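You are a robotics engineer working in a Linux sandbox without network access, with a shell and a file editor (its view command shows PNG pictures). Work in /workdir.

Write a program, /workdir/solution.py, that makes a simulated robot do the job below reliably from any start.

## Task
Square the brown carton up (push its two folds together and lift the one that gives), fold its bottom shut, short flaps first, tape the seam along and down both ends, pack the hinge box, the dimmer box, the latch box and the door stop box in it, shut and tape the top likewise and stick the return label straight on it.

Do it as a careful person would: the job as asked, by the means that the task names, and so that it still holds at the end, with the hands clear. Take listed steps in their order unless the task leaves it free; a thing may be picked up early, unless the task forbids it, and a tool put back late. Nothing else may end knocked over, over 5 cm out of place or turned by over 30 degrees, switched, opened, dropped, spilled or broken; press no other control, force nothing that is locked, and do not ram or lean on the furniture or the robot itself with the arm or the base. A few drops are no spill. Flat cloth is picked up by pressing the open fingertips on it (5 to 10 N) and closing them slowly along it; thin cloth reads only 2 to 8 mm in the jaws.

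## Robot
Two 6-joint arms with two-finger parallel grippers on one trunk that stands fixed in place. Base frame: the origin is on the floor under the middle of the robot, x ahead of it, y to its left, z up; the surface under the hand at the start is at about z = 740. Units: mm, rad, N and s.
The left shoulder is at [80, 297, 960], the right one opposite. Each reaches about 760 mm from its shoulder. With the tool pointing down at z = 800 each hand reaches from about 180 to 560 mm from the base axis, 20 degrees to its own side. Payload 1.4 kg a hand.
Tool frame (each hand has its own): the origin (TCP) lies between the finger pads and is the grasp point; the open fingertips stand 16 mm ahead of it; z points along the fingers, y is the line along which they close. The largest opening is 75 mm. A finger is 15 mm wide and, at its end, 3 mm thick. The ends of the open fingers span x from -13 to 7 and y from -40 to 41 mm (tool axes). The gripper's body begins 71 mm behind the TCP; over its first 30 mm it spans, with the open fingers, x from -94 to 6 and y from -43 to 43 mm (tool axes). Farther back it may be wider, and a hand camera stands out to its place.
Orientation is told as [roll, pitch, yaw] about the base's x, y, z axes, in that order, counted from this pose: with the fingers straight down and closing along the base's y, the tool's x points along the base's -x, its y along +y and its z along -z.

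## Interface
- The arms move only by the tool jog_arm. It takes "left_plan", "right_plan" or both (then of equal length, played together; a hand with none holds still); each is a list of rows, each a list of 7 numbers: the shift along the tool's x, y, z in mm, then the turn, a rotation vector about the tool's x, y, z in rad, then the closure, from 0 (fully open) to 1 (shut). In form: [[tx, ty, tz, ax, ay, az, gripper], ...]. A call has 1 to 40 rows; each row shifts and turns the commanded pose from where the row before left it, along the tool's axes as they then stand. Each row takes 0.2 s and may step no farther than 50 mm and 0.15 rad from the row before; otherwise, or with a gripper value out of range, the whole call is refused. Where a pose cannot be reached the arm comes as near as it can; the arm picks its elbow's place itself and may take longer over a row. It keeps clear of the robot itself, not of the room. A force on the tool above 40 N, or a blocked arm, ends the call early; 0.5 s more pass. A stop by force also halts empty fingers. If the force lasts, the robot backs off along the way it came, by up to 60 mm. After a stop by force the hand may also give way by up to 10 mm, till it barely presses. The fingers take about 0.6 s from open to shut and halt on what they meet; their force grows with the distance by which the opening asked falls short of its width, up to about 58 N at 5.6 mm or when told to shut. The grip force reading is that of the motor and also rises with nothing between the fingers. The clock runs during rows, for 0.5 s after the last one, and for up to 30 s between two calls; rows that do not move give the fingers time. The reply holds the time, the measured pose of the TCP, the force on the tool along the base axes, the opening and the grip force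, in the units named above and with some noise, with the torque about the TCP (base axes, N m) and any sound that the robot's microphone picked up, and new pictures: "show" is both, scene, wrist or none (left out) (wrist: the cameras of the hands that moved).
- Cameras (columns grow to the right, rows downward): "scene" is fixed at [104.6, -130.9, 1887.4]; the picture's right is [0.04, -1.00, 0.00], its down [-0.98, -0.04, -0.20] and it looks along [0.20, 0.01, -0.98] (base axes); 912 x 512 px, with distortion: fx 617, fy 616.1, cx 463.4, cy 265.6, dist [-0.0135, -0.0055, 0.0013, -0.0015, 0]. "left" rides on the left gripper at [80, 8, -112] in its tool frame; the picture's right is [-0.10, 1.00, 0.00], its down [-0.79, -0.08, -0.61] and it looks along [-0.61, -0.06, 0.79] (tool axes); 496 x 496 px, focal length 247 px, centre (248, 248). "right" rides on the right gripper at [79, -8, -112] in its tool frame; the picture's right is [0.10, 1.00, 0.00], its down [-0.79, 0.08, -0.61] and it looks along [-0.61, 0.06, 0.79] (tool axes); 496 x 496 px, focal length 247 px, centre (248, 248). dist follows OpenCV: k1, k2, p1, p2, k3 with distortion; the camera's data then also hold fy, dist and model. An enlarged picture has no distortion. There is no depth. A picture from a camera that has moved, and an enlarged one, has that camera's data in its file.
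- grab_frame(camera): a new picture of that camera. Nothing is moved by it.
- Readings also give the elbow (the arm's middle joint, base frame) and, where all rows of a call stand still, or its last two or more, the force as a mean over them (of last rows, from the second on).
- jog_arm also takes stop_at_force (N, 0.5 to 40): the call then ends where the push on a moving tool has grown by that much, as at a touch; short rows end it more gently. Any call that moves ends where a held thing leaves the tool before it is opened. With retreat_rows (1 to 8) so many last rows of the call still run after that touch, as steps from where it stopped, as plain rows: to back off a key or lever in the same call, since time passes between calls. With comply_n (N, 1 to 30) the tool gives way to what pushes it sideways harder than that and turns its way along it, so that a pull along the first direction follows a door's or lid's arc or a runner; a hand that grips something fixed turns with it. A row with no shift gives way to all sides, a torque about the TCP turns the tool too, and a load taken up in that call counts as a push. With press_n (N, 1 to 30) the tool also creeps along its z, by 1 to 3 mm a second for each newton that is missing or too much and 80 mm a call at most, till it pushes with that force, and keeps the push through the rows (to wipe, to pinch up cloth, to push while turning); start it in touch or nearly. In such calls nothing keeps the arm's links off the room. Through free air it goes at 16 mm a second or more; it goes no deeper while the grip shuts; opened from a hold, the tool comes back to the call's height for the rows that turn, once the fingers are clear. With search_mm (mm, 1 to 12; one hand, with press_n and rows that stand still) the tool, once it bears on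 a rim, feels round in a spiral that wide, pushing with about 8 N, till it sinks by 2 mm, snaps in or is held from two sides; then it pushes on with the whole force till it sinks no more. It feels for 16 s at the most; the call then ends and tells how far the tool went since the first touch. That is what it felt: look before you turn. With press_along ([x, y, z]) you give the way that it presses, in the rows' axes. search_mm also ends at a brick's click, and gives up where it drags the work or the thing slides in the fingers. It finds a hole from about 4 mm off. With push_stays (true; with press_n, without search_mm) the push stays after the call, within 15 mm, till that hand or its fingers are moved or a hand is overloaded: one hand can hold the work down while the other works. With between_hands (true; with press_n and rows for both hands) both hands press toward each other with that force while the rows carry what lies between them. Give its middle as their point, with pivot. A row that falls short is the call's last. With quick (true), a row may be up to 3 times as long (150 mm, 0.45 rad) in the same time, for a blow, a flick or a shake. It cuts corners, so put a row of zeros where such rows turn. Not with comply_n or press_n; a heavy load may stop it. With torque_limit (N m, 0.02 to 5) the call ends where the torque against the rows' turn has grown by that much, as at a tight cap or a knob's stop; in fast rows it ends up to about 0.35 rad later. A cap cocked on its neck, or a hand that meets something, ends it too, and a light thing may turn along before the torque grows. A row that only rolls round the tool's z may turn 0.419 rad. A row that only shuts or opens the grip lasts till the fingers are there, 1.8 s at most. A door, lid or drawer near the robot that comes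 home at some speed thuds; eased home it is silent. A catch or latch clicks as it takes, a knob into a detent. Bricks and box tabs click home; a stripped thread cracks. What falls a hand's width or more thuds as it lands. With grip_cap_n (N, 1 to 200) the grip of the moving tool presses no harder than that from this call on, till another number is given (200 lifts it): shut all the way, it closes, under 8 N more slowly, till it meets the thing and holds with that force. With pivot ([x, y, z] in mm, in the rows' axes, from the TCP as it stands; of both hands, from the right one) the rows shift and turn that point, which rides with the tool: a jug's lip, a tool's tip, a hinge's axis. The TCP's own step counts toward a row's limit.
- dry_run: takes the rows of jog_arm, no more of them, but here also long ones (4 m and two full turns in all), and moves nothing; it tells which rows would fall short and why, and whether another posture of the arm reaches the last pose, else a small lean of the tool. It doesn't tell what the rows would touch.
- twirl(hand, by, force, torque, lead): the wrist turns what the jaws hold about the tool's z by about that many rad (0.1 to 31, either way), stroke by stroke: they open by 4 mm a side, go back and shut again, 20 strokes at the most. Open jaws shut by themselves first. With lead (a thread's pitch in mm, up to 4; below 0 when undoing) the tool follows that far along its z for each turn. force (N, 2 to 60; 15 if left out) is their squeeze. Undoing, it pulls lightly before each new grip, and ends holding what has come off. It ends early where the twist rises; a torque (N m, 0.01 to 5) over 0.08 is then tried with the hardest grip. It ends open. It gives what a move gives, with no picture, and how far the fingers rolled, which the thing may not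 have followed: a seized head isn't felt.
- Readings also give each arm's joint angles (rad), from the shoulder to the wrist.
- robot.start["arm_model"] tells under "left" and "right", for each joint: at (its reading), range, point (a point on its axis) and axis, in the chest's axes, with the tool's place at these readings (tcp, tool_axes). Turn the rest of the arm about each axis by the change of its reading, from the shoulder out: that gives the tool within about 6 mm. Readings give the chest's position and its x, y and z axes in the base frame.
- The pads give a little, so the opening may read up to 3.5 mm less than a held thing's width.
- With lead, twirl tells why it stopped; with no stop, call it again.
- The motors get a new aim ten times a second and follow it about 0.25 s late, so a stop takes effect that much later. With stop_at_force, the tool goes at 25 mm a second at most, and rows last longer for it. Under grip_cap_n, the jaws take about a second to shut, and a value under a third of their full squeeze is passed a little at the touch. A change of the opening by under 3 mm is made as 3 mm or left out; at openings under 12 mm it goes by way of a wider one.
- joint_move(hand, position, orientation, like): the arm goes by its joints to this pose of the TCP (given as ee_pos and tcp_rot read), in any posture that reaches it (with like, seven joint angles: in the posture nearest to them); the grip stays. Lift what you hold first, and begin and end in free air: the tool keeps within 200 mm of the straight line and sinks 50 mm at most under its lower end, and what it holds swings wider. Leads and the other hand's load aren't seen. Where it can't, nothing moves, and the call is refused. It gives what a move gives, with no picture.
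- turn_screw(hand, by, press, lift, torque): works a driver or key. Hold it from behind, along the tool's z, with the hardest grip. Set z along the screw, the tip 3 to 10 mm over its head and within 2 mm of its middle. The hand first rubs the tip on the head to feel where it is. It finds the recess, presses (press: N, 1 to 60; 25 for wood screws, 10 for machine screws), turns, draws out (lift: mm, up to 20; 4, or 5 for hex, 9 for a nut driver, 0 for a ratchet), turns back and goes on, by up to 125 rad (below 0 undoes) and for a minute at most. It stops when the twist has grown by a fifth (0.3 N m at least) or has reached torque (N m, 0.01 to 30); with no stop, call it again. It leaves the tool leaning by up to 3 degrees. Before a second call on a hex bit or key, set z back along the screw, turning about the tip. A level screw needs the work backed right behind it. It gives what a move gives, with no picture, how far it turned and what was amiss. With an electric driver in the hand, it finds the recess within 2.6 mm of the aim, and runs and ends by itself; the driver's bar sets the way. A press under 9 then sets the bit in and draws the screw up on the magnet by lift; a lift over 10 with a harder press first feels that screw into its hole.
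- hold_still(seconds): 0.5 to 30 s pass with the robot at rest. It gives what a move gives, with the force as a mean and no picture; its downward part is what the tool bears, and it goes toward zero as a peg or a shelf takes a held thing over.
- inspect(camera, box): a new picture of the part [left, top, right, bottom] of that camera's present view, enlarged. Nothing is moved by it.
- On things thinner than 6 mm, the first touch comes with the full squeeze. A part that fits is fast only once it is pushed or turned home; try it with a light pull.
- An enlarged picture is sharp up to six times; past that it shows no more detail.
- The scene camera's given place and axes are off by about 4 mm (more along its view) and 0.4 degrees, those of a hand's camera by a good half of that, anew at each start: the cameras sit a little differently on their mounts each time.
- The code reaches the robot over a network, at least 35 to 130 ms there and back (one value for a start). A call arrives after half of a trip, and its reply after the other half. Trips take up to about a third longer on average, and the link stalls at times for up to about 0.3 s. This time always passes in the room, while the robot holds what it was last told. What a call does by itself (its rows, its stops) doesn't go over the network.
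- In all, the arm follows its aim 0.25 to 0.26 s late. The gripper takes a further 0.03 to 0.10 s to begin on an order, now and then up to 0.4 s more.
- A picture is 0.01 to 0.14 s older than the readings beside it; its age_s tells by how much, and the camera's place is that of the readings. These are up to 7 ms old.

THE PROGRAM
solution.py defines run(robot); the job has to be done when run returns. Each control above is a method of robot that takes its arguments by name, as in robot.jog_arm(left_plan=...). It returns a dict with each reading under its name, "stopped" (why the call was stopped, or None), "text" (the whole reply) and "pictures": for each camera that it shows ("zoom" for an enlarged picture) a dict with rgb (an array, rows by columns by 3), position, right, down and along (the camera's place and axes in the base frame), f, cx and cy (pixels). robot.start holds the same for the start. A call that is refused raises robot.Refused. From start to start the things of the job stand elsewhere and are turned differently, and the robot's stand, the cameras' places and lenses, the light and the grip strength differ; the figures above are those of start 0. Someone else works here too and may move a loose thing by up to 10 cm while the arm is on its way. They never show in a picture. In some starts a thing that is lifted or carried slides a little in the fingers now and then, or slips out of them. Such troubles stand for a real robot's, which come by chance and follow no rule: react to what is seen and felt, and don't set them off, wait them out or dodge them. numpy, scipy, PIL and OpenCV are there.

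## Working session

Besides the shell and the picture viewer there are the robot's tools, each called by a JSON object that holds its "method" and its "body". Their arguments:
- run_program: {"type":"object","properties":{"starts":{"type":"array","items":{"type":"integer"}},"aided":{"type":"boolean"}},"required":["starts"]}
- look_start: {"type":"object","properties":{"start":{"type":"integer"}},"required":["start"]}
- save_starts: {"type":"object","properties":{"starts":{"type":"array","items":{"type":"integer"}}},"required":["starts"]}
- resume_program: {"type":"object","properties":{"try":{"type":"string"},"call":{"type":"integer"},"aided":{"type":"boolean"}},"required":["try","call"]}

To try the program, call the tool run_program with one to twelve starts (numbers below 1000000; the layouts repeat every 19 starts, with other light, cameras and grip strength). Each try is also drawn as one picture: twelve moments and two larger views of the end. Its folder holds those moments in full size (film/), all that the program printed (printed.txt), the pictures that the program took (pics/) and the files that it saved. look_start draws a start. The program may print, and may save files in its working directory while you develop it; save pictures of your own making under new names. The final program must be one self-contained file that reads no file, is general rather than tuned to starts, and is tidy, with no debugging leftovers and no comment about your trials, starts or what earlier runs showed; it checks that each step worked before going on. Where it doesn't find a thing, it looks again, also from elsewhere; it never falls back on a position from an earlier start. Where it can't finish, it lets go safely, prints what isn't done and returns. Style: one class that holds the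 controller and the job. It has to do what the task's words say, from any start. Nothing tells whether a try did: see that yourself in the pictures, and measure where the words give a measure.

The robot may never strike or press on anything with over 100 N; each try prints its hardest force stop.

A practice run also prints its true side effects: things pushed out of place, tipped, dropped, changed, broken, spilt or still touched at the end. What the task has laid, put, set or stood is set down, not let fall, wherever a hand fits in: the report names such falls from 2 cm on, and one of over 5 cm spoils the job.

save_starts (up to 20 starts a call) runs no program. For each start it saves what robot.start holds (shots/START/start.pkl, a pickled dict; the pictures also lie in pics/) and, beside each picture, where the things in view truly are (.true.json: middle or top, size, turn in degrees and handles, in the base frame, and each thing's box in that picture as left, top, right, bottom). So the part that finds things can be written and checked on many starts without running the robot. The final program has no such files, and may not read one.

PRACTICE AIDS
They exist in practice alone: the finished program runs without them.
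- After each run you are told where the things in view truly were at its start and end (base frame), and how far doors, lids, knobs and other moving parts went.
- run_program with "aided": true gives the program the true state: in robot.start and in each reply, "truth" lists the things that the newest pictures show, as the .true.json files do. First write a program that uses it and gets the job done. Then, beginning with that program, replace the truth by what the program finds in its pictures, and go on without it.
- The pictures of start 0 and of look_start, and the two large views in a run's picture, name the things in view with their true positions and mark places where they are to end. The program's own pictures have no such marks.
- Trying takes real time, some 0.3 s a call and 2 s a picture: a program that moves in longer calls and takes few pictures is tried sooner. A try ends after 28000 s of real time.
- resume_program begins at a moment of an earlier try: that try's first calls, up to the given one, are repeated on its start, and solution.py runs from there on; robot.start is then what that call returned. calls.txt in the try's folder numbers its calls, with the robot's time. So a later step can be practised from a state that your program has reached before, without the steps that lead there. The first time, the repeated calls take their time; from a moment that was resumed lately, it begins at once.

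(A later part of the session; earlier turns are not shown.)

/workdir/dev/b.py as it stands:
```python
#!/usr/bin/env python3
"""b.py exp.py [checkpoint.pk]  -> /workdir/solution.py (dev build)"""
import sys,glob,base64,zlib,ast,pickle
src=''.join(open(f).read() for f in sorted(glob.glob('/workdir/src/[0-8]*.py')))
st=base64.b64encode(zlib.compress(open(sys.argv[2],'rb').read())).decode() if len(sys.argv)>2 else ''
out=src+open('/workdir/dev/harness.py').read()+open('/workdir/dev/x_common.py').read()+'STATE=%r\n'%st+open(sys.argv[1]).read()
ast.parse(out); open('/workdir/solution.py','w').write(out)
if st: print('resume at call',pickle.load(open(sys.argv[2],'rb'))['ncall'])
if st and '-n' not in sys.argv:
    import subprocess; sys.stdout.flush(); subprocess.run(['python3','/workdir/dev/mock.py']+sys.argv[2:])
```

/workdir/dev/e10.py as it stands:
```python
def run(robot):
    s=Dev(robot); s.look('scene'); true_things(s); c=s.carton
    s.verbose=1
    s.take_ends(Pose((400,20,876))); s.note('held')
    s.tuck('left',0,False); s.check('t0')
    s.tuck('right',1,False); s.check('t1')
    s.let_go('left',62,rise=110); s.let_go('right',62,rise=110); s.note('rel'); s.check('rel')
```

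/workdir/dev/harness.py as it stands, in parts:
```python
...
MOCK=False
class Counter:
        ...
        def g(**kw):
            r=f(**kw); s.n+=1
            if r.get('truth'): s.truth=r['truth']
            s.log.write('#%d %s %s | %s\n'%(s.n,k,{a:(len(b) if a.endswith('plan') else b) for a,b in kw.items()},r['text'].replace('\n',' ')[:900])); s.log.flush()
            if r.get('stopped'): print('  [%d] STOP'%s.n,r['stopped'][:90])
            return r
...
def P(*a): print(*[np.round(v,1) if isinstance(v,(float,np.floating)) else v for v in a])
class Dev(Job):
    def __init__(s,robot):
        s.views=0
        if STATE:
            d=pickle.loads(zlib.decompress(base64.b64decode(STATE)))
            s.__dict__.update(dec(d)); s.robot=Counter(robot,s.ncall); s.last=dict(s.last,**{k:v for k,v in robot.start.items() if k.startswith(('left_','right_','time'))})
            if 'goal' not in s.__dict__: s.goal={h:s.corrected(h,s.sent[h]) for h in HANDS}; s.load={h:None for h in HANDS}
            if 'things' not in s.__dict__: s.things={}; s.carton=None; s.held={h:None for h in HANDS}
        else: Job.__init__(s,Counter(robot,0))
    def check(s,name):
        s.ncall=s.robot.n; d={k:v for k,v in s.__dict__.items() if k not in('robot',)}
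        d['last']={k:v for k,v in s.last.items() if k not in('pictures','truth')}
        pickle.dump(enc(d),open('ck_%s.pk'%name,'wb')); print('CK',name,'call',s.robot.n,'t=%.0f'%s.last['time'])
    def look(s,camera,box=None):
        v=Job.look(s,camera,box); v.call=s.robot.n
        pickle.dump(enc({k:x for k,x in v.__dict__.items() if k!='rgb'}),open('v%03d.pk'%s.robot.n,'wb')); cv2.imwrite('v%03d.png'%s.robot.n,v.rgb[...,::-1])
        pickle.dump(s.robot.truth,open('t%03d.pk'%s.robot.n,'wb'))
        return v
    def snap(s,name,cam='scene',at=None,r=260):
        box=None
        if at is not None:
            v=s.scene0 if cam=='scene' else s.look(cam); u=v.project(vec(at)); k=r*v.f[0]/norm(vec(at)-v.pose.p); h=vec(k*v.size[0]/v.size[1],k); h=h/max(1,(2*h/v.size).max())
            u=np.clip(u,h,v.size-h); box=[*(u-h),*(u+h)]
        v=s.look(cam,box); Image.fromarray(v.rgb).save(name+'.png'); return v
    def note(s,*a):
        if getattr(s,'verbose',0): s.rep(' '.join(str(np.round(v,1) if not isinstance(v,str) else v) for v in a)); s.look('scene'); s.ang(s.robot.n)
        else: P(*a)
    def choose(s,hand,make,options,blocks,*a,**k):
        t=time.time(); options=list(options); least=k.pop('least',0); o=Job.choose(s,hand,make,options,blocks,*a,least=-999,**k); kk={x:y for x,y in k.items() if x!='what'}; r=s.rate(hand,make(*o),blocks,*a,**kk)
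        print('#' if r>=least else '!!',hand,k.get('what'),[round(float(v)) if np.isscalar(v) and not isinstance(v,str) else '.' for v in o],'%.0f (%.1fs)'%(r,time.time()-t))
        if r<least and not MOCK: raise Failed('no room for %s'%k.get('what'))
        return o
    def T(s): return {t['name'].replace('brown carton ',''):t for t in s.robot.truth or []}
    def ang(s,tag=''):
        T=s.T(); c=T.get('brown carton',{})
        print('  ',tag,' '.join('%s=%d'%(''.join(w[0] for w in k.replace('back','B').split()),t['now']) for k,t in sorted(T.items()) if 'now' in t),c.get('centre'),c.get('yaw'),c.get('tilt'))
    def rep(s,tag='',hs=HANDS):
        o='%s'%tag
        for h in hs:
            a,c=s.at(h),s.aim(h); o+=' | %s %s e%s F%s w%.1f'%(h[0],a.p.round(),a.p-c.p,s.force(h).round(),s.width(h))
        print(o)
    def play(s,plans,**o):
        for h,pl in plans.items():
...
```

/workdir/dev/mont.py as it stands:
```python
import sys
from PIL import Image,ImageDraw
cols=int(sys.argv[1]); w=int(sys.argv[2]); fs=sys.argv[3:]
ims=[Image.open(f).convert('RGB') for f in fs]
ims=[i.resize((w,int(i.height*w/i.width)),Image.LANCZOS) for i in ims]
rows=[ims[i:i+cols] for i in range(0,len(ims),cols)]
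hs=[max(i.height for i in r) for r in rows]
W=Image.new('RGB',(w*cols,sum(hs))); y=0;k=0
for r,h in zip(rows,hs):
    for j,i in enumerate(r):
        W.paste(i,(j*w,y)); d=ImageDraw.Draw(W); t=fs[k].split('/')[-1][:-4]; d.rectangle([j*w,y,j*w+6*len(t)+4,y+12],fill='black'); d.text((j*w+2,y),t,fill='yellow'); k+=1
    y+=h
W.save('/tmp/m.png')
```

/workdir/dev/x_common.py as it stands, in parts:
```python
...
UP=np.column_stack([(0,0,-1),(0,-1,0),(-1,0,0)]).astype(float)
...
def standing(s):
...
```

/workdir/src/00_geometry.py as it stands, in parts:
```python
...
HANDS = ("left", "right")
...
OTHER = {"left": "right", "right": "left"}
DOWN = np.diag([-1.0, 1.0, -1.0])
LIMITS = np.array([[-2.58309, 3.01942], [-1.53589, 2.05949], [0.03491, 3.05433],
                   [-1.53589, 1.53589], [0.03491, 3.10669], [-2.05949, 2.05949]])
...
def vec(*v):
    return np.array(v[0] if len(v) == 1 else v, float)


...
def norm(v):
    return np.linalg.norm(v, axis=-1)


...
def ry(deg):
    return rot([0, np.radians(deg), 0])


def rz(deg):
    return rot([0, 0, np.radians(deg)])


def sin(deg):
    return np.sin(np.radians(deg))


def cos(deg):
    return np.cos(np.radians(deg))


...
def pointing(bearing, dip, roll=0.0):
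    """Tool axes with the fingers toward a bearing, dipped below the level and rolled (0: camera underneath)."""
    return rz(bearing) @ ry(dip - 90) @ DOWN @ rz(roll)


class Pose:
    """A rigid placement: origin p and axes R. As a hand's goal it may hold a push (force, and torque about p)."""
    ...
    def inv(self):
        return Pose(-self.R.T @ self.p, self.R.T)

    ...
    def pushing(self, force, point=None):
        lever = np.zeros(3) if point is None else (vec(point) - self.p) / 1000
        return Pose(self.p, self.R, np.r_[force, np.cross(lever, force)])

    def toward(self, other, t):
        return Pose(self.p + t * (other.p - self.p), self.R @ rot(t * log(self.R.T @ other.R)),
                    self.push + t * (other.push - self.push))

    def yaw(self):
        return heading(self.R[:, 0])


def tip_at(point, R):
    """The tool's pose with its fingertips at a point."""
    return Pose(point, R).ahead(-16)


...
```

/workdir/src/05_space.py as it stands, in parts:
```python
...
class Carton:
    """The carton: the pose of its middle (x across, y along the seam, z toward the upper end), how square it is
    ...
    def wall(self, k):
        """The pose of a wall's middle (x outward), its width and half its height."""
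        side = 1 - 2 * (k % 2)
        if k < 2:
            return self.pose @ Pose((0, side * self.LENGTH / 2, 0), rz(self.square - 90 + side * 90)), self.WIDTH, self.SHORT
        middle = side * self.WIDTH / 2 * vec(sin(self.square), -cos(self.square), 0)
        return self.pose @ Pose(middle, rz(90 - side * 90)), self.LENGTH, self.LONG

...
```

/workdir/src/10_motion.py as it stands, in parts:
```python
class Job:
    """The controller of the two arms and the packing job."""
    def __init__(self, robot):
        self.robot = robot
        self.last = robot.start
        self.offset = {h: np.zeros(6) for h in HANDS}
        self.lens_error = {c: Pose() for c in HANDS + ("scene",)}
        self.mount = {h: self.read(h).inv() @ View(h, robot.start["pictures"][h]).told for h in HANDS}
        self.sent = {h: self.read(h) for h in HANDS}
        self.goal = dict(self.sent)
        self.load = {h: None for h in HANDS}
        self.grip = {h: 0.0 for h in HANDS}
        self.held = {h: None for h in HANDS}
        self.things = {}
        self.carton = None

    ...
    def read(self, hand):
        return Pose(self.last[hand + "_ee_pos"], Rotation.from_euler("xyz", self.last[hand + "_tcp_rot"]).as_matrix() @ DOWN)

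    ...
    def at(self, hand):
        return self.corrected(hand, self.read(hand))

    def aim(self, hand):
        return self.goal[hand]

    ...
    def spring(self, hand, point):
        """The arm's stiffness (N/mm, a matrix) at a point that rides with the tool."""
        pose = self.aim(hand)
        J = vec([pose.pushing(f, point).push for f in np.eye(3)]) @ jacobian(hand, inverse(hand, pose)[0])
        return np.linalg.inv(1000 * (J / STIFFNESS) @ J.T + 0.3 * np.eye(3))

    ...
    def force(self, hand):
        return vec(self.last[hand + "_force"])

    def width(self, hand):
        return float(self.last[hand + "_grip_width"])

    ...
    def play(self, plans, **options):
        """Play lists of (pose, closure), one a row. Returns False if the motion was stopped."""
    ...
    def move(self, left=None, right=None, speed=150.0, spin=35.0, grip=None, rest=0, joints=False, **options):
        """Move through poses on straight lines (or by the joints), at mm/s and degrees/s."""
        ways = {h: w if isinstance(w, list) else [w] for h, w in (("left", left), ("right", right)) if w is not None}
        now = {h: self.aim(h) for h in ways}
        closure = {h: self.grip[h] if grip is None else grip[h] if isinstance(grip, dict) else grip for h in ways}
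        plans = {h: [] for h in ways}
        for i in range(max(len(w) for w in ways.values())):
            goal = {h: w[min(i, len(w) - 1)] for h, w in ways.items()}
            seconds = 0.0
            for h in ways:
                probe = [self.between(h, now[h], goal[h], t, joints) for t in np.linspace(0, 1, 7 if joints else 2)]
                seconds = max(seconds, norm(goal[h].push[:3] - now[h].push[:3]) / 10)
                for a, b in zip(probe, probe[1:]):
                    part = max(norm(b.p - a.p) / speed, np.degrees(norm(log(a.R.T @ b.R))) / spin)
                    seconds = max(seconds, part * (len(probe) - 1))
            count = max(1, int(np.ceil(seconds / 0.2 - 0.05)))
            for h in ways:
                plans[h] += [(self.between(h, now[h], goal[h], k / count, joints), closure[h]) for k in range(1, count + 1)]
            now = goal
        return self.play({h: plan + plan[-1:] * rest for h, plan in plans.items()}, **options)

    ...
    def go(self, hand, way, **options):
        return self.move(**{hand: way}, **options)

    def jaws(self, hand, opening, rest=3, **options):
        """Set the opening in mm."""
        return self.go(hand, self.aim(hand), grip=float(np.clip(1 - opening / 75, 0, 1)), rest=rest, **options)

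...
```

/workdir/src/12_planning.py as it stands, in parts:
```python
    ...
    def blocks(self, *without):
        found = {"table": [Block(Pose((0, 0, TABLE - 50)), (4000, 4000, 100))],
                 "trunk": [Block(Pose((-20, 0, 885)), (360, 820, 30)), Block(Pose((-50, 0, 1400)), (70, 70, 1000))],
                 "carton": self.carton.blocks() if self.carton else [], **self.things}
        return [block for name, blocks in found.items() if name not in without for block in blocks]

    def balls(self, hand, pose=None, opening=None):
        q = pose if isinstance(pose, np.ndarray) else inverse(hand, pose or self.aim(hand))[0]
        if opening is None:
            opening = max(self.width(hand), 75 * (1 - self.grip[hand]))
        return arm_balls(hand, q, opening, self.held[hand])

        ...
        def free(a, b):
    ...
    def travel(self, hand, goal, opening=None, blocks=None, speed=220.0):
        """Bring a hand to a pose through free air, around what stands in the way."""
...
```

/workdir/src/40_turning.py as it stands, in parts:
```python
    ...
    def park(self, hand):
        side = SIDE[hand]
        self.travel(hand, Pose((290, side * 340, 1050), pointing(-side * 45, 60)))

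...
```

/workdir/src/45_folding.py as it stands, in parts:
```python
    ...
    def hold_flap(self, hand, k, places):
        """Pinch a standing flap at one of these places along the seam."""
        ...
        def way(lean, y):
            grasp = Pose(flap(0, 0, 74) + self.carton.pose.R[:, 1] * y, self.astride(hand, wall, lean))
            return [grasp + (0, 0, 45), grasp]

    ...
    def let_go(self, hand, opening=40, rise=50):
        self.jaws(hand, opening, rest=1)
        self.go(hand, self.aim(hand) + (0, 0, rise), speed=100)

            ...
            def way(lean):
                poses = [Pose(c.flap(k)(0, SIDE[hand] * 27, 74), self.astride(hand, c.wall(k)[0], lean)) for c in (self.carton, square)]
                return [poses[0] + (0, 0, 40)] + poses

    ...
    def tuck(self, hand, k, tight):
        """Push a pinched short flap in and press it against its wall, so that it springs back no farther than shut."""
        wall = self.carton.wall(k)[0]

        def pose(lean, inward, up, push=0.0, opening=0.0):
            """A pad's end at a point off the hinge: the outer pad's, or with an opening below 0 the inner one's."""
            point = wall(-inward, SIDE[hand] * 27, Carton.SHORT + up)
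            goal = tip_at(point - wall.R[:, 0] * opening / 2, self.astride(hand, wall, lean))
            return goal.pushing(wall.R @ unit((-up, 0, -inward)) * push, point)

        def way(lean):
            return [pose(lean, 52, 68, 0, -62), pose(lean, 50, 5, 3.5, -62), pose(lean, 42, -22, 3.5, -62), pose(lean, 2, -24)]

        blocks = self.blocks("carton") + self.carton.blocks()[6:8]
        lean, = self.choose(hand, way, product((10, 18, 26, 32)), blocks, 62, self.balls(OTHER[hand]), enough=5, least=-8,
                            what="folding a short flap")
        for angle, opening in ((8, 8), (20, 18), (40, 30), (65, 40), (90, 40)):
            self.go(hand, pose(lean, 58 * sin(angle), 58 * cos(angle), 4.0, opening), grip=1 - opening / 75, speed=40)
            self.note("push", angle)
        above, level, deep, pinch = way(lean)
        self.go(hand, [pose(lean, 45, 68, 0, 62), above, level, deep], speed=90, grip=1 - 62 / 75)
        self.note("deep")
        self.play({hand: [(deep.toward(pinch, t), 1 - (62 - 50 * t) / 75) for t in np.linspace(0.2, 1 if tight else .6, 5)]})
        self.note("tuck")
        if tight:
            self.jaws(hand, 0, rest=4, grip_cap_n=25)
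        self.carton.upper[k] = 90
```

```bash
cd /workdir && head -16 runs/035_start8/printed.txt | cut -c1-200; python3 dev/mont.py 2 700 runs/035_start8/v{086,090,106,108}.png
```

```text
# left taking a short flap [20] 6 (0.0s)
# right taking a short flap [28] 6 (0.0s)
held | l [370. 142. 997.] e[-3.   0.8 -0.2] F[-1.  1.  0.] w2.5 | r [373. -99. 994.] e[ 0.4  2.3 -2.9] F[3. 3. 0.] w2.8
   82 Bbf=-5 Bw=90 fbf=0 lbf=0 ltf=0 lw=89 rbf=0 rtf=0 rw=89 [312.0, 19.0, 877.0] -89.0 90
# left folding a short flap [10] 5 (0.0s)
push 8 | l [371. 121. 997.] e[ 0.5 -8.7  0.8] F[ 4. -1.  2.] w7.4 | r [ 372. -107.  993.] e[-0.8 -5.2 -3.5] F[2. 2. 0.] w2.8
   84 Bbf=-5 Bw=91 fbf=0 lbf=6 ltf=0 lw=88 rbf=2 rtf=0 rw=88 [311.0, 8.0, 877.0] -89.0 90
push 20 | l [370. 109. 995.] e[ 0.1 -3.4  1.4] F[-1.  4.  2.] w18.6 | r [ 372. -109.  993.] e[-1.1 -7.6 -3.8] F[2. 2. 1.] w2.8
   86 Bbf=-5 Bw=91 fbf=0 lbf=8 ltf=0 lw=88 rbf=2 rtf=0 rw=88 [311.0, 4.0, 877.0] -89.0 90
push 40 | l [369.  95. 984.] e[-1.   6.1  0.7] F[-5.  7. -0.] w29.9 | r [ 372. -114.  993.] e[ -1.1 -12.1  -4.1] F[2. 0. 2.] w2.8
   88 Bbf=-5 Bw=92 fbf=0 lbf=10 ltf=0 lw=87 rbf=4 rtf=0 rw=87 [311.0, -2.0, 877.0] -89.0 90
push 65 | l [367.  89. 964.] e[-3.3 19.7  0.4] F[2. 3. 4.] w40.5 | r [ 372. -117.  993.] e[ -1.2 -15.4  -4.1] F[ 2. -1.  2.] w2.8
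   90 Bbf=-5 Bw=92 fbf=0 lbf=8 ltf=0 lw=87 rbf=5 rtf=0 rw=87 [310.0, -7.0, 877.0] -88.0 90
push 90 | l [366.  91. 942.] e[-4.7 27.4  2.9] F[1. 3. 6.] w40.5 | r [ 372. -118.  993.] e[ -1.3 -16.3  -3.9] F[3. 1. 1.] w2.8
   92 Bbf=-5 Bw=92 fbf=0 ftf=1 lbf=6 ltf=0 lw=87 rbf=5 rw=87 [310.0, -8.0, 877.0] -88.0 90
deep | l [372. 133. 943.] e[ 2.1  2.9 26.2] F[ 1. -2. 17.] w62.3 | r [ 374. -108.  993.] e[ 0.7 -6.1 -3.6] F[1. 0. 2.] w2.8
```

View /tmp/m.png

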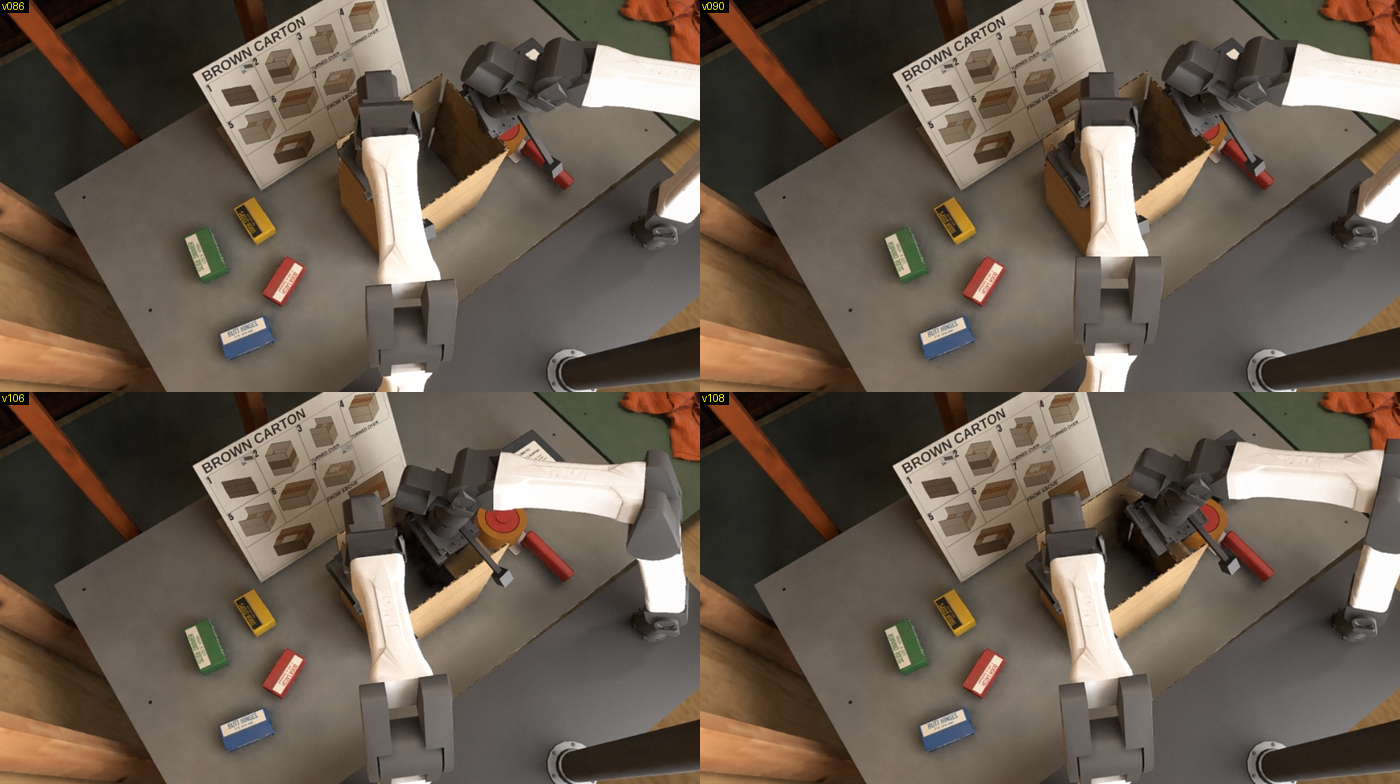

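```bash
cd /workdir && python3 - <<'EOF'
p='/workdir/src/10_motion.py'; s=open(p).read()
s+='''
    def firm(self, cap=7.0, free=None, **options):
        """One short move in contact. What it falls short by adds to the push of the next, which makes the arms stiff.
        Along a hand's free direction the push stays as given."""
        goals = {h: options.pop(h) for h in HANDS if h in options}
        pushed = {h: Pose(g.p, g.R, g.push + g.pushing(self.extra[h], g(self.point[h])).push) for h, g in goals.items()}
        done = self.move(**pushed, **{"speed": 60, **options})
        for hand, goal in goals.items():
            point = goal(self.point[hand])
            keep = np.eye(3) - (np.outer(free[hand], free[hand]) if free and hand in free else 0)
            more = keep @ self.spring(hand, point) @ keep @ (point - self.at(hand)(self.point[hand]))
            extra = self.extra[hand] + 0.6 * more
            self.extra[hand] = extra * min(1.0, cap / (norm(extra) + 1e-6))
        return done

    def ease(self, *hands):
        for hand in hands or HANDS:
            self.extra[hand] = np.zeros(3)
'''
s=s.replace("        self.things = {}\n","        self.extra = {h: np.zeros(3) for h in HANDS}\n        self.point = {h: vec(0, 0, 16) for h in HANDS}\n        self.things = {}\n")
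open(p,'w').write(s)
p='/workdir/dev/harness.py'; s=open(p).read()
s=s.replace("        else: Job.__init__","            if 'extra' not in s.__dict__: s.extra={h:np.zeros(3) for h in HANDS}; s.point={h:vec(0,0,16) for h in HANDS}\n        else: Job.__init__")
s=s.replace("""o+=' | %s %s e%s F%s w%.1f'%(h[0],a.p.round(),a.p-c.p,s.force(h).round(),s.width(h))""","""o+=' |%s e%s P%s w%.0f'%(h[0],I(a(s.point[h])-c(s.point[h])),I(c.push[:3]),s.width(h))""")
s=s.replace("class Dev(Job):","def I(v): return '('+','.join('%d'%round(x) for x in v)+')'\nclass Dev(Job):")
s=s.replace("""        print('  ',tag,' '.join('%s=%d'%(''.join(w[0] for w in k.replace('back','B').split()),t['now']) for k,t in sorted(T.items()) if 'now' in t),c.get('centre'),c.get('yaw'),c.get('tilt'))""",
"""        print('  ',tag,' '.join('%s=%d'%(''.join(w[0] for w in k.replace('back','B').split()),t['now']) for k,t in sorted(T.items()) if 'now' in t and abs(t['now'])>2 and k not in('back wall',) and not(k=='right wall' and 'left wall' in T)),I(c.get('centre',[])),c.get('yaw'))""")
s=s.replace("        print(o)\n","        print(o,end=end)\n").replace("def rep(s,tag='',hs=HANDS):","def rep(s,tag='',hs=HANDS,end='\\n'):").replace("for v in a)); s.look('scene')","for v in a),end=''); s.look('scene')")
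open(p,'w').write(s)
p='/workdir/src/45_folding.py'; s=open(p).read()
a=s.index("        for angle, opening in ((8, 8)")
s=s[:a]+'''        other = OTHER[hand]
        hold = Pose(self.aim(other).p, self.aim(other).R)
        for angle in (5, 12, 20, 30, 42, 55, 70, 85, 100, 114):
            opening = min(4 + angle, 36)
            goal = pose(lean, 60 * sin(angle), 60 * cos(angle), min(4.0, angle / 4), opening)
            self.firm(**{hand: goal, other: hold.pushing(-goal.push[:3] * (1, 1, 0))}, grip={hand: 1 - opening / 75, other: self.grip[other]})
            self.note("push", angle)
        self.ease()
        above, level, deep, pinch = way(lean)
        self.move(**{hand: [pose(lean, 48, 60, 0, 62), above, level, deep], other: hold}, speed=90, grip={hand: 1 - 62 / 75, other: self.grip[other]})
        self.note("deep")
        self.play({hand: [(deep.toward(pinch, t), 1 - (62 - 50 * t) / 75) for t in np.linspace(0.2, 1 if tight else .7, 5)]})
        self.note("tuck")
        if tight:
            self.jaws(hand, 0, rest=4, grip_cap_n=25)
        self.carton.upper[k] = 90
'''
s=s.replace("pose(lean, 52, 68, 0, -62), pose(lean, 50, 5, 3.5, -62)","pose(lean, 46, 58, 0, -62), pose(lean, 46, 5, 3.5, -62)")
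open(p,'w').write(s)
EOF
python3 dev/b.py dev/e10.py runs/032_start8/ck_f0.pk
```

```text
resume at call 75
# left taking a short flap [20] 6 (0.0s)
# right taking a short flap [28] 6 (0.0s)
# left folding a short flap [10] 5 (0.0s)
# right folding a short flap [10] 5 (0.0s)
mock: 44 s
```

{"method": "resume_program", "body": {"try": "032_start8", "call": 75, "aided": true}}

```text
start 8: the program ran to its end; ended at 154 s after 61 calls; force stops 0; side effects: none; picture: runs/036_start8/film.png
truly, at the start (base frame, mm): brown carton middle [353.0, 120.0, 742.0], turned -89.0 degrees; hinge box middle [352.0, 436.0, 754.0], turned -103.0 degrees; brown carton inside top [308.0, 119.0, 828.0], turned -89.0 degrees; dimmer box middle [543.0, 418.0, 759.0], turned -9.0 degrees; latch box middle [405.0, 316.0, 756.0], turned 115.0 degrees; door stop box middle [550.0, 297.0, 757.0], turned -1.0 degrees; return label middle [464.0, -403.0, 815.0], turned -89.0 degrees; brown carton back bottom flap middle [262.0, -52.0, 752.0], turned to 0.0 degrees (shut 90.0, open 0.0); brown carton back wall middle [356.0, -50.0, 752.0], turned to 178.0 degrees (shut 90.0, open 0.0); brown carton front bottom flap middle [259.0, 118.0, 742.0], turned to 0.0 degrees (shut 90.0, open 0.0); brown carton left bottom flap middle [262.0, 153.0, 749.0], turned to 0.0 degrees (shut 90.0, open 0.0); brown carton back top flap middle [450.0, -48.0, 752.0], turned to 0.0 degrees (shut 90.0, open 0.0); brown carton left wall middle [352.0, 155.0, 749.0], turned to 2.0 degrees (shut 90.0, open 0.0); brown carton front top flap middle [447.0, 122.0, 742.0], turned to 0.0 degrees (shut 90.0, open 0.0); brown carton left top flap middle [442.0, 157.0, 749.0], turned to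 0.0 degrees (shut 90.0, open 0.0); red tape gun middle [379.0, -271.0, 769.0], turned 3.0 degrees
truly, at the end (base frame, mm): brown carton middle [312.0, 22.0, 876.0], turned -89.0 degrees; hinge box middle [352.0, 436.0, 754.0], turned -103.0 degrees; brown carton inside top [399.0, 24.0, 921.0], turned -89.0 degrees; dimmer box middle [543.0, 418.0, 759.0], turned -9.0 degrees; latch box middle [405.0, 316.0, 756.0], turned 115.0 degrees; door stop box middle [550.0, 297.0, 757.0], turned -1.0 degrees; return label middle [464.0, -403.0, 815.0], turned -89.0 degrees; brown carton right bottom flap middle [402.0, -59.0, 933.0], turned to 76.9 degrees (shut 90.0, open 0.0); brown carton left bottom flap middle [396.0, 100.0, 932.0], turned to 78.4 degrees (shut 90.0, open 0.0); brown carton front bottom flap middle [312.0, 22.0, 970.0], turned to -0.7 degrees (shut 90.0, open 0.0); brown carton left wall middle [396.0, 143.0, 876.0], turned to 87.7 degrees (shut 90.0, open 0.0); brown carton right wall middle [402.0, -101.0, 876.0], turned to 87.7 degrees (shut 90.0, open 0.0); brown carton back bottom flap middle [490.0, 20.0, 970.0], turned to -5.6 degrees (shut 90.0, open 0.0); brown carton back wall middle [486.0, 19.0, 876.0], turned to 92.3 degrees (shut 90.0, open 0.0); brown carton left top flap middle [396.0, 143.0, 787.0], turned to -0.0 degrees (shut 90.0, open 0.0); brown carton right top flap middle [402.0, -101.0, 787.0], turned to 0.0 degrees (shut 90.0, open 0.0)
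truly, parts that move: brown carton back bottom flap turns from 90 (shut) to 0 (open) degrees: 0 at the start, -5.6 to 0 on the way, -5.6 at the end; brown carton back wall turns from 90 (shut) to 0 (open) degrees: 178 at the start, 89.7 to 178 on the way, 92.3 at the end; brown carton front bottom flap turns from 90 (shut) to 0 (open) degrees: 0 at the start, -0.7 to 0 on the way, -0.7 at the end; brown carton left bottom flap turns from 90 (shut) to 0 (open) degrees: 0 at the start, -0.4 to 130.5 on the way, 78.4 at the end; brown carton back top flap turns from 90 (shut) to 0 (open) degrees: 0 at the start, 0 to 0 on the way, 0 at the end; brown carton left wall turns from 90 (shut) to 0 (open) degrees: 2 at the start, 2 to 90.3 on the way, 87.7 at the end; brown carton front top flap turns from 90 (shut) to 0 (open) degrees: 0 at the start, -0.3 to 1.1 on the way, -0.3 at the end; brown carton left top flap turns from 90 (shut) to 0 (open) degrees: 0 at the start, 0 to 0 on the way, -0 at the end
3,-6,-3) P(0,2,3) w3   94 Bbf=-5 lbf=37 lw=88 rbf=2 (311,6,878) -89.0
push 70 |l e(0,-1,-5) P(0,-3,-6) w37 |r e(-3,-4,-1) P(0,2,3) w3   96 Bbf=-5 lbf=70 lw=89 (311,7,879) -90.0
push 85 |l e(0,-2,1) P(0,-2,-6) w35 |r e(-3,-4,-1) P(0,1,3) w3   98 Bbf=-5 lbf=83 lw=89 (311,7,879) -90.0
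push 100 |l e(0,0,-2) P(0,-1,-6) w35 |r e(-3,-4,0) P(0,1,3) w3   100 Bbf=-5 lbf=105 lw=89 (311,8,879) -89.0
push 114 |l e(0,1,-2) P(0,0,-5) w35 |r e(-2,-5,1) P(1,0,2) w3   102 Bbf=-5 lbf=122 lw=89 (311,8,880) -89.0
deep |l e(-1,-1,2) P(0,2,-3) w62 |r e(-2,1,-1) P(0,0,0) w3   104 Bbf=-5 lbf=115 lw=88 (311,17,879) -89.0
tuck |l e(0,-6,2) P(0,0,-1) w28 |r e(-2,2,-1) P(0,0,0) w3   106 Bbf=-5 lbf=129 lw=89 (310,18,879) -89.0
CK t0 call 106 t=130
# right folding a short flap [10] 5 (0.0s)
push 5 |l e(0,-6,2) P(0,-1,0) w28 |r e(1,2,1) P(0,1,0) w9   108 Bbf=-5 lbf=128 lw=88 rbf=3 (310,21,876) -89.0
push 12 |l e(-1,-7,2) P(0,-2,0) w28 |r e(1,3,1) P(0,3,-1) w16   110 Bbf=-5 lbf=128 lw=88 rbf=9 (310,21,876) -89.0
push 20 |l e(-1,-7,2) P(0,-2,-1) w28 |r e(1,0,2) P(0,3,-2) w24   112 Bbf=-5 lbf=128 lw=88 rbf=13 (310,22,876) -89.0
push 30 |l e(0,-3,2) P(1,-1,-1) w28 |r e(0,-6,2) P(0,3,-3) w34   114 Bbf=-5 lbf=129 lw=88 rbf=13 (310,26,876) -89.0
push 42 |l e(1,2,2) P(1,-1,-2) w28 |r e(-2,-10,1) P(0,3,-4) w34   116 Bbf=-5 lbf=129 lw=88 rbf=18 (310,31,876) -90.0
push 55 |l e(1,3,2) P(1,0,-2) w28 |r e(-2,-9,3) P(0,3,-5) w34   118 Bbf=-5 lbf=129 lw=88 rbf=33 (310,31,876) -90.0
push 70 |l e(1,3,2) P(1,0,-3) w28 |r e(-2,0,2) P(0,3,-6) w35   120 Bbf=-5 lbf=129 lw=88 rbf=61 (310,31,876) -90.0
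push 85 |l e(2,4,1) P(1,1,-3) w28 |r e(-2,-2,13) P(0,2,-7) w36   122 Bbf=-5 lbf=129 lw=88 rbf=65 (310,31,876) -90.0
push 100 |l e(2,4,2) P(0,1,-4) w27 |r e(-1,4,-5) P(0,2,-10) w36   124 Bbf=-5 lbf=130 lw=88 rbf=109 (311,31,876) -90.0
push 114 |l e(1,4,1) P(0,2,-4) w27 |r e(0,4,-12) P(0,0,-8) w36   126 lbf=130 lw=88 rbf=131 (311,31,876) -90.0
  [127] STOP stopped in row 4 (left hand): the held thing left the tool; the commanded pose is now the 
deep |l e(1,-1,2) P(0,0,0) w27 |r e(-1,-1,1) P(0,-2,-3) w62   129 Bbf=-5 lbf=129 lw=88 rbf=122 (311,27,876) -89.0
  [130] STOP stopped in row 5 (left hand): the held thing left the tool; the commanded pose is now the 
tuck |l e(1,-5,3) P(0,0,0) w27 |r e(0,0,0) P(0,0,0) w26   131 Bbf=-5 lbf=128 lw=88 rbf=131 (312,22,876) -89.0
CK t1 call 131 t=148
rel |l e(0,-3,2) P(0,0,0) w62 |r e(0,-1,0) P(0,0,0) w62   136 Bbf=-5 lbf=78 lw=87 rbf=76 (312,22,876) -89.0
CK rel call 136 t=154
```

```bash
cd /workdir && python3 - <<'EOF'
p='/workdir/src/45_folding.py'; s=open(p).read()
s=s.replace("""other: hold.pushing(-goal.push[:3] * (1, 1, 0))}, grip={hand: 1 - opening / 75, other: self.grip[other]})""","""other: hold.pushing(-goal.push[:3] * (1, 1, 0) - 5 * UP)}, free={other: UP},
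                      grip={hand: 1 - opening / 75})""").replace("grip={hand: 1 - 62 / 75, other: self.grip[other]}","grip={hand: 1 - 62 / 75}")
s+='''
    def shift(self, spot):
        """Draw the open carton to a spot by its near long flap."""
        self.hold_flap("left", 3, (0, 40, 80))
        grasp, start = self.carton.pose.inv() @ self.aim("left"), self.carton.pose
        self.go("left", [start.toward(spot, t) @ grasp for t in np.linspace(0.2, 1, 5)], speed=70, spin=25, rest=1)
        self.carton.pose = spot
        self.let_go("left")

    def fold_sides(self):
        """Fold the near long flap with the right hand and then the far one with the left."""
        carton = self.carton
        far = carton.wall(2)[0]

        def near_pose(turn, dip, roll, angle, push=0.0, gap=0.0):
            flap, R = carton.flap(3, 1, angle), carton.pose.R @ pointing(turn, dip, roll)
            corner = np.abs(flap.R[:, 0] @ R[:, :2]) @ vec(7, 3)
            goal = tip_at(flap(Carton.BOARD / 2 + corner + gap, 50, 62), R)
            return goal.pushing(-push * flap.R[:, 0], goal(0, 0, 16))

        self.hold_flap("left", 2, (50, 70, 90))
        hold = self.aim("left")
        option = self.choose("right", lambda *o: [near_pose(*o, 0, 0, 25), near_pose(*o, 45), near_pose(*o, 90)],
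                             product((20, 0, 40), (50, 58), (0, 25, -25)), self.blocks("carton") + carton.blocks()[:4], 0,
                             self.balls("left"), touching=35, enough=7, what="folding a long flap")
        self.travel("right", near_pose(*option, 0, 0, 25), 0)
        for angle in (0, 6, 12, 20, 30, 42, 55, 70, 82, 89):
            goal = near_pose(*option, angle, min(5.0, angle / 3))
            self.firm(right=goal, left=hold.pushing(-goal.push[:3] * (1, 1, 0) - 5 * UP), free={"left": UP})
            self.note("near", angle)
        self.ease()
        y = (carton.pose.inv() @ hold)(0, 0, 16)[1]
        for angle in (5, 12, 20, 30, 42, 55, 70, 82, 89):
            flap, opening = carton.flap(2, 1, angle), min(4 + angle, 60)
            point = flap(Carton.BOARD / 2 + 4 * sin(angle), y, 58)
            goal = tip_at(point - far.R[:, 0] * opening / 2, hold.R).pushing(-min(5.0, angle / 3) * flap.R[:, 0], point)
            self.firm(left=goal, right=near_pose(*option, 90, 14), free={"right": UP}, grip={"left": 1 - opening / 75})
            self.note("far", angle)
        self.ease()
'''
open(p,'w').write(s)
p='/workdir/src/10_motion.py'; s=open(p).read()
s=s.replace("grip[h] if isinstance(grip, dict)","grip.get(h, self.grip[h]) if isinstance(grip, dict)"); open(p,'w').write(s)
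p='/workdir/src/00_geometry.py'; s=open(p).read()
s=s.replace("LIMITS = ","UP = np.array([0.0, 0.0, 1.0])\nLIMITS = ",1); open(p,'w').write(s)
EOF
sed -i '/^UP=/d' dev/x_common.py
cat > dev/e11.py <<'EOF'
def run(robot):
    s=Dev(robot); s.look('scene'); c=s.carton; s.verbose=1
    s.park('right'); s.shift(Pose((420,-20,876),rz(35))); s.note('shifted'); s.check('shifted')
    if not MOCK: standing(s); c.square=90; P(c.pose.p,c.pose.yaw())
    s.fold_sides(); s.snap('shut',at=c.pose.p); s.check('shut')
EOF
python3 dev/b.py dev/e11.py runs/036_start8/ck_rel.pk
```

```text
resume at call 136
# left holding a flap [30, 0] 8 (0.0s)
# left holding a flap [30, 50] 8 (0.0s)
# right folding a long flap [20, 50, 0] 7 (0.0s)
mock: 37 s
```

{"method": "resume_program", "body": {"try": "036_start8", "call": 136, "aided": true}}

```text
start 8: the program ran to its end; ended at 197 s after 53 calls; force stops 0; side effects: returns back bottom is still touched; returns front bottom is still touched; picture: runs/037_start8/film.png
truly, at the start (base frame, mm): brown carton middle [353.0, 120.0, 742.0], turned -89.0 degrees; hinge box middle [352.0, 436.0, 754.0], turned -103.0 degrees; brown carton inside top [308.0, 119.0, 828.0], turned -89.0 degrees; dimmer box middle [543.0, 418.0, 759.0], turned -9.0 degrees; latch box middle [405.0, 316.0, 756.0], turned 115.0 degrees; door stop box middle [550.0, 297.0, 757.0], turned -1.0 degrees; return label middle [464.0, -403.0, 815.0], turned -89.0 degrees; brown carton back bottom flap middle [262.0, -52.0, 752.0], turned to 0.0 degrees (shut 90.0, open 0.0); brown carton back wall middle [356.0, -50.0, 752.0], turned to 178.0 degrees (shut 90.0, open 0.0); brown carton front bottom flap middle [259.0, 118.0, 742.0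], turned to 0.0 degrees (shut 90.0, open 0.0); brown carton left bottom flap middle [262.0, 153.0, 749.0], turned to 0.0 degrees (shut 90.0, open 0.0); brown carton back top flap middle [450.0, -48.0, 752.0], turned to 0.0 degrees (shut 90.0, open 0.0); brown carton left wall middle [352.0, 155.0, 749.0], turned to 2.0 degrees (shut 90.0, open 0.0); brown carton front top flap middle [447.0, 122.0, 742.0], turned to 0.0 degrees (shut 90.0, open 0.0); brown carton left top flap middle [442.0, 157.0, 749.0], turned to 0.0 degrees (shut 90.0, open 0.0); red tape gun middle [379.0, -271.0, 769.0], turned 3.0 degrees
truly, at the end (base frame, mm): brown carton middle [399.0, -78.0, 876.0], turned -36.0 degrees; hinge box middle [352.0, 436.0, 754.0], turned -103.0 degrees; dimmer box middle [543.0, 418.0, 759.0], turned -9.0 degrees; latch box middle [405.0, 316.0, 756.0], turned 115.0 degrees; door stop box middle [550.0, 297.0, 757.0], turned -1.0 degrees; return label middle [464.0, -403.0, 815.0], turned -89.0 degrees; brown carton back bottom flap middle [496.0, 54.0, 969.0], turned to 13.3 degrees (shut 90.0, open 0.0); brown carton front bottom flap middle [405.0, -69.0, 969.0], turned to 13.4 degrees (shut 90.0, open 0.0); brown carton left bottom flap middle [386.0, 40.0, 931.0], turned to 79.2 degrees (shut 90.0, open 0.0); brown carton back wall middle [501.0, 62.0, 876.0], turned to 90.1 degrees (shut 90.0, open 0.0); brown carton right bottom flap middle [514.0, -55.0, 931.0], turned to 79.1 degrees (shut 90.0, open 0.0); brown carton left wall middle [352.0, 65.0, 876.0], turned to 89.9 degrees (shut 90.0, open 0.0); brown carton front top flap middle [399.0, -76.0, 783.0], turned to 1.9 degrees (shut 90.0, open 0.0); brown carton right wall middle [548.0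, -80.0, 876.0], turned to 89.9 degrees (shut 90.0, open 0.0); brown carton right top flap middle [548.0, -80.0, 787.0], turned to 0.0 degrees (shut 90.0, open 0.0); brown carton back top flap middle [502.0, 63.0, 783.0], turned to -1.5 degrees (shut 90.0, open 0.0)
truly, parts that move: brown carton back bottom flap turns from 90 (shut) to 0 (open) degrees: 0 at the start, -5.6 to 13.3 on the way, 13.3 at the end; brown carton back wall turns from 90 (shut) to 0 (open) degrees: 178 at the start, 89.7 to 178 on the way, 90.1 at the end; brown carton front bottom flap turns from 90 (shut) to 0 (open) degrees: 0 at the start, -0.9 to 13.4 on the way, 13.4 at the end; brown carton left bottom flap turns from 90 (shut) to 0 (open) degrees: 0 at the start, -0.4 to 130.5 on the way, 79.2 at the end; brown carton back top flap turns from 90 (shut) to 0 (open) degrees: 0 at the start, -1.5 to 2.4 on the way, -1.5 at the end; brown carton left wall turns from 90 (shut) to 0 (open) degrees: 2 at the start, 2 to 90.3 on the way, 89.9 at the end; brown carton front top flap turns from 90 (shut) to 0 (open) degrees: 0 at the start, -0.3 to 1.9 on the way, 1.9 at the end; brown carton left top flap turns from 90 (shut) to 0 (open) degrees: 0 at the start, 0 to 0 on the way, -0 at the end

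[418.5 -18.5 876. ] 34.9
# left holding a flap [30, 50] 8 (0.0s)
# right folding a long flap [20, 50, 0] 7 (0.0s)
near 0 |l e(-1,-4,2) P(0,0,-5) w3 |r e(-3,-2,-2) P(0,0,0) w0   152 lbf=78 lw=87 rbf=76 (341,-69,877) -55.0
near 6 |l e(-3,-5,2) P(-2,-1,-5) w3 |r e(0,-1,1) P(2,1,0) w0   154 fbf=4 lbf=78 lw=88 rbf=76 (342,-72,877) -55.0
near 12 |l e(-2,-4,2) P(-3,-1,-5) w3 |r e(3,0,2) P(4,3,-1) w0   156 fbf=8 lbf=78 lw=89 rbf=76 (350,-76,877) -53.0
near 20 |l e(0,-2,2) P(-3,-1,-5) w3 |r e(0,-2,-3) P(4,3,-2) w0   158 fbf=9 lbf=78 lw=89 rbf=76 (354,-76,879) -52.0
near 30 |l e(3,1,2) P(-3,-1,-5) w3 |r e(-8,-4,-8) P(4,3,-3) w0   160 Bbf=2 Btf=2 fbf=9 lbf=78 lw=89 rbf=76 (358,-72,881) -52.0
near 42 |l e(7,6,1) P(-3,-1,-5) w3 |r e(-11,-8,-11) P(4,3,-3) w0   162 Bbf=5 fbf=9 lbf=78 lw=89 rbf=76 (364,-69,885) -51.0
near 55 |l e(11,9,1) P(-3,-1,-5) w3 |r e(-18,-12,-16) P(4,3,-3) w0   164 Bbf=6 fbf=6 lbf=78 lw=89 rbf=76 (370,-66,887) -51.0
near 70 |l e(16,14,1) P(-3,-1,-5) w3 |r e(-13,-11,-11) P(4,4,-3) w0   166 Bbf=6 fbf=8 lbf=78 lw=89 rbf=76 (382,-60,879) -50.0
near 82 |l e(18,16,1) P(-3,-2,-5) w3 |r e(-13,-10,-8) P(5,5,-4) w0   168 Bbf=6 fbf=9 lbf=78 lw=89 rbf=76 (388,-58,877) -49.0
near 89 |l e(18,17,0) P(-5,-3,-5) w3 |r e(-14,-10,-6) P(5,5,-4) w0   170 Bbf=6 fbf=9 lbf=78 lw=89 rbf=76 (389,-57,876) -49.0
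far 5 |l e(12,16,1) P(-1,-1,0) w10 |r e(-22,-20,-24) P(0,0,-14) w0   172 Bbf=10 fbf=11 lbf=78 lw=89 rbf=77 (398,-69,876) -41.0
far 12 |l e(7,17,2) P(-4,-4,-1) w17 |r e(-16,-21,-26) P(4,4,-14) w0   174 Bbf=10 fbf=11 lbf=78 lw=89 rbf=77 (400,-74,876) -36.0
far 20 |l e(13,20,3) P(-5,-6,-3) w25 |r e(-16,-20,-26) P(5,5,-14) w0   176 Bbf=11 fbf=12 lbf=78 lw=89 rbf=77 (400,-74,876) -36.0
far 30 |l e(19,22,4) P(-6,-8,-4) w36 |r e(-16,-21,-26) P(5,5,-14) w0   178 Bbf=11 fbf=12 lbf=78 lw=89 rbf=77 (400,-75,876) -36.0
far 42 |l e(27,26,8) P(-6,-8,-5) w47 |r e(-16,-21,-26) P(5,5,-14) w0   180 Bbf=11 fbf=12 lbf=78 lw=89 rbf=78 (400,-75,876) -36.0
far 55 |l e(35,29,14) P(-5,-8,-6) w60 |r e(-16,-21,-26) P(4,5,-14) w0   182 Bbf=12 fbf=12 lbf=78 lw=89 rbf=78 (399,-76,876) -36.0
far 70 |l e(42,32,24) P(-5,-7,-7) w60 |r e(-16,-21,-26) P(4,5,-14) w0   184 Bbf=12 fbf=12 lbf=79 lw=89 rbf=78 (399,-76,876) -36.0
far 82 |l e(49,34,26) P(-4,-6,-8) w60 |r e(-17,-22,-26) P(4,5,-14) w0   186 Bbf=13 fbf=13 lbf=79 lw=89 rbf=78 (399,-77,876) -36.0
far 89 |l e(51,34,27) P(-3,-5,-9) w60 |r e(-17,-22,-26) P(4,5,-14) w0   188 Bbf=13 fbf=13 lbf=79 lw=89 rbf=79 (399,-78,876) -36.0
CK shut call 189 t=197
```

```bash
cd /workdir && python3 - <<'EOF'
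p='/workdir/src/45_folding.py'; s=open(p).read()
a=s.index("    def shift(")
s=s[:a]+'''    def fold_far_side(self):
        """Each hand keeps a short flap down, while the left hand's other finger brings the far long flap over them."""
        carton = self.carton
        hinge = carton.flap(2, 1, 0)
        walls = self.blocks("carton") + carton.blocks()[:4]

        def keeper(lean, up=-6.0, push=6.0):
            goal = tip_at(carton.pose(-28, 36 - Carton.LENGTH / 2, Carton.SHORT + 2 + up), carton.pose.R @ pointing(0, 90 - lean))
            return goal.pushing(-push * UP, goal(0, 0, 16))

        def straddle(lean, tilt, opening, inward, up, press=0.0, push=0.0):
            """The inner fingertip at a point off the long flap's hinge."""
            R = carton.pose.R @ ry(-tilt) @ pointing(-90, 90 - lean)
            point = hinge(-inward, 72, up)
            goal = tip_at(point + carton.pose.R @ ry(-tilt)[:, 0] * opening / 2, R)
            force = -push * (carton.pose.R @ ry(-tilt)[:, 0])
            return Pose(goal.p, R, goal.pushing(-press * UP, point).push + goal.pushing(force, goal(0, 0, -30)).push)

        def presser(lean, angle, opening, push):
            flap = carton.flap(2, 1, angle)
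            R = carton.pose.R @ ry(-max(0, 75 - angle)) @ pointing(-90, 90 - lean)
            point = flap(4, 72, 55)
            return tip_at(point - R[:, 1] * opening / 2, R).pushing(-push * flap.R[:, 0], point)

        steps = [(0, 75, 40, 100), (3, 75, 45, 35), (10, 75, 56, -7, 4), (17, 75, 58, -7, 4, 1), (24, 72, 58, -7, 4, 2.5),
                 (31, 66, 59, -7, 4, 3), (38, 58, 60, -7, 4, 3), (45, 50, 62, -7, 4, 3), (47, 46, 66, -7, 4, 4)]
        right, = self.choose("right", lambda lean: [keeper(lean, 60), keeper(lean)], product((15, 22, 28)), walls, 0,
                             touching=35, enough=6, what="keeping a short flap down")
        left, = self.choose("left", lambda lean: [straddle(lean, *step) for step in steps], product((15, 22, 28, 8)), walls, 75,
                            self.balls("right", keeper(right), 0), touching=50, enough=6, what="folding a long flap")
        self.travel("right", keeper(right, 100, 0), 0)
        self.travel("left", straddle(left, *steps[0]), 75)
        self.move(left=[straddle(left, *step) for step in steps[1:3]], right=[keeper(right, 35, 0), keeper(right)], speed=70)
        for step in steps[2:]:
            self.firm(left=straddle(left, *step), right=keeper(right), grip={"left": 1 - step[1] / 75})
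            self.note("far", step[0])
        for angle, opening in ((55, 46), (62, 40), (70, 25), (80, 10), (89, 0)):
            self.firm(left=presser(left, angle, opening, 5), right=keeper(right), grip={"left": 1 - opening / 75})
            self.note("down", angle)
        self.ease()
        self.move(left=presser(left, 90, 0, 8), right=[keeper(right, 0, 0), keeper(right, 110, 0)], speed=80)
        carton.upper[:3] = 90

    def fold_near_side(self):
        """Fold the near long flap with the right hand, while the left one weighs the carton down."""
        carton = self.carton
        hold = self.aim("left")
        hold = hold.pushing(-16 * UP, hold(0, 0, 16))

        def pose(turn, dip, roll, angle, push=0.0, gap=0.0):
            flap, R = carton.flap(3, 1, angle), carton.pose.R @ pointing(turn, dip, roll)
            corner = np.abs(flap.R[:, 0] @ R[:, :2]) @ vec(7, 3)
            goal = tip_at(flap(Carton.BOARD / 2 + corner + gap, 25, 66), R)
            return goal.pushing(-push * flap.R[:, 0], goal(0, 0, 16))

        option = self.choose("right", lambda *o: [pose(*o, 0, 0, 25), pose(*o, 45), pose(*o, 90)],
                             product((30, 45, 15), (45, 55), (0, 25, -25)), self.blocks("carton") + carton.blocks()[:4], 0,
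                             self.balls("left"), touching=35, enough=7, what="folding a long flap")
        self.travel("right", pose(*option, 0, 0, 25), 0)
        for angle in (0, 8, 16, 28, 42, 55, 70, 82, 89):
            self.firm(right=pose(*option, angle, min(4.5, angle / 4)), left=hold, free={"left": UP})
            self.note("near", angle)
        self.ease()
'''
open(p,'w').write(s)
EOF
cat > dev/e11.py <<'EOF'
def run(robot):
    s=Dev(robot); s.look('scene'); c=s.carton; s.verbose=1
    if not MOCK: standing(s); c.square=90; P(c.pose.p,c.pose.yaw())
    s.fold_far_side(); s.check('far'); s.fold_near_side(); s.snap('shut',at=c.pose.p); s.check('shut')
EOF
python3 dev/b.py dev/e11.py runs/037_start8/ck_shifted.pk
```

```text
resume at call 145
# right keeping a short flap down [15] 6 (0.0s)
# left folding a long flap [22] 6 (0.0s)
  !! room right -2.0 call 147
  !! room right -7.4 call 174
# right folding a long flap [30, 45, 0] 7 (0.0s)
mock: 29 s
```

```bash
cd /workdir && sed -i 's/\[keeper(lean, 60), keeper(lean)\]/[keeper(lean, 110), keeper(lean)]/' src/45_folding.py && python3 dev/b.py dev/e11.py runs/037_start8/ck_shifted.pk
```

```text
resume at call 145
# right keeping a short flap down [22] 6 (0.0s)
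# left folding a long flap [22] 6 (0.0s)
# right folding a long flap [30, 45, 0] 7 (0.0s)
mock: 29 s
```

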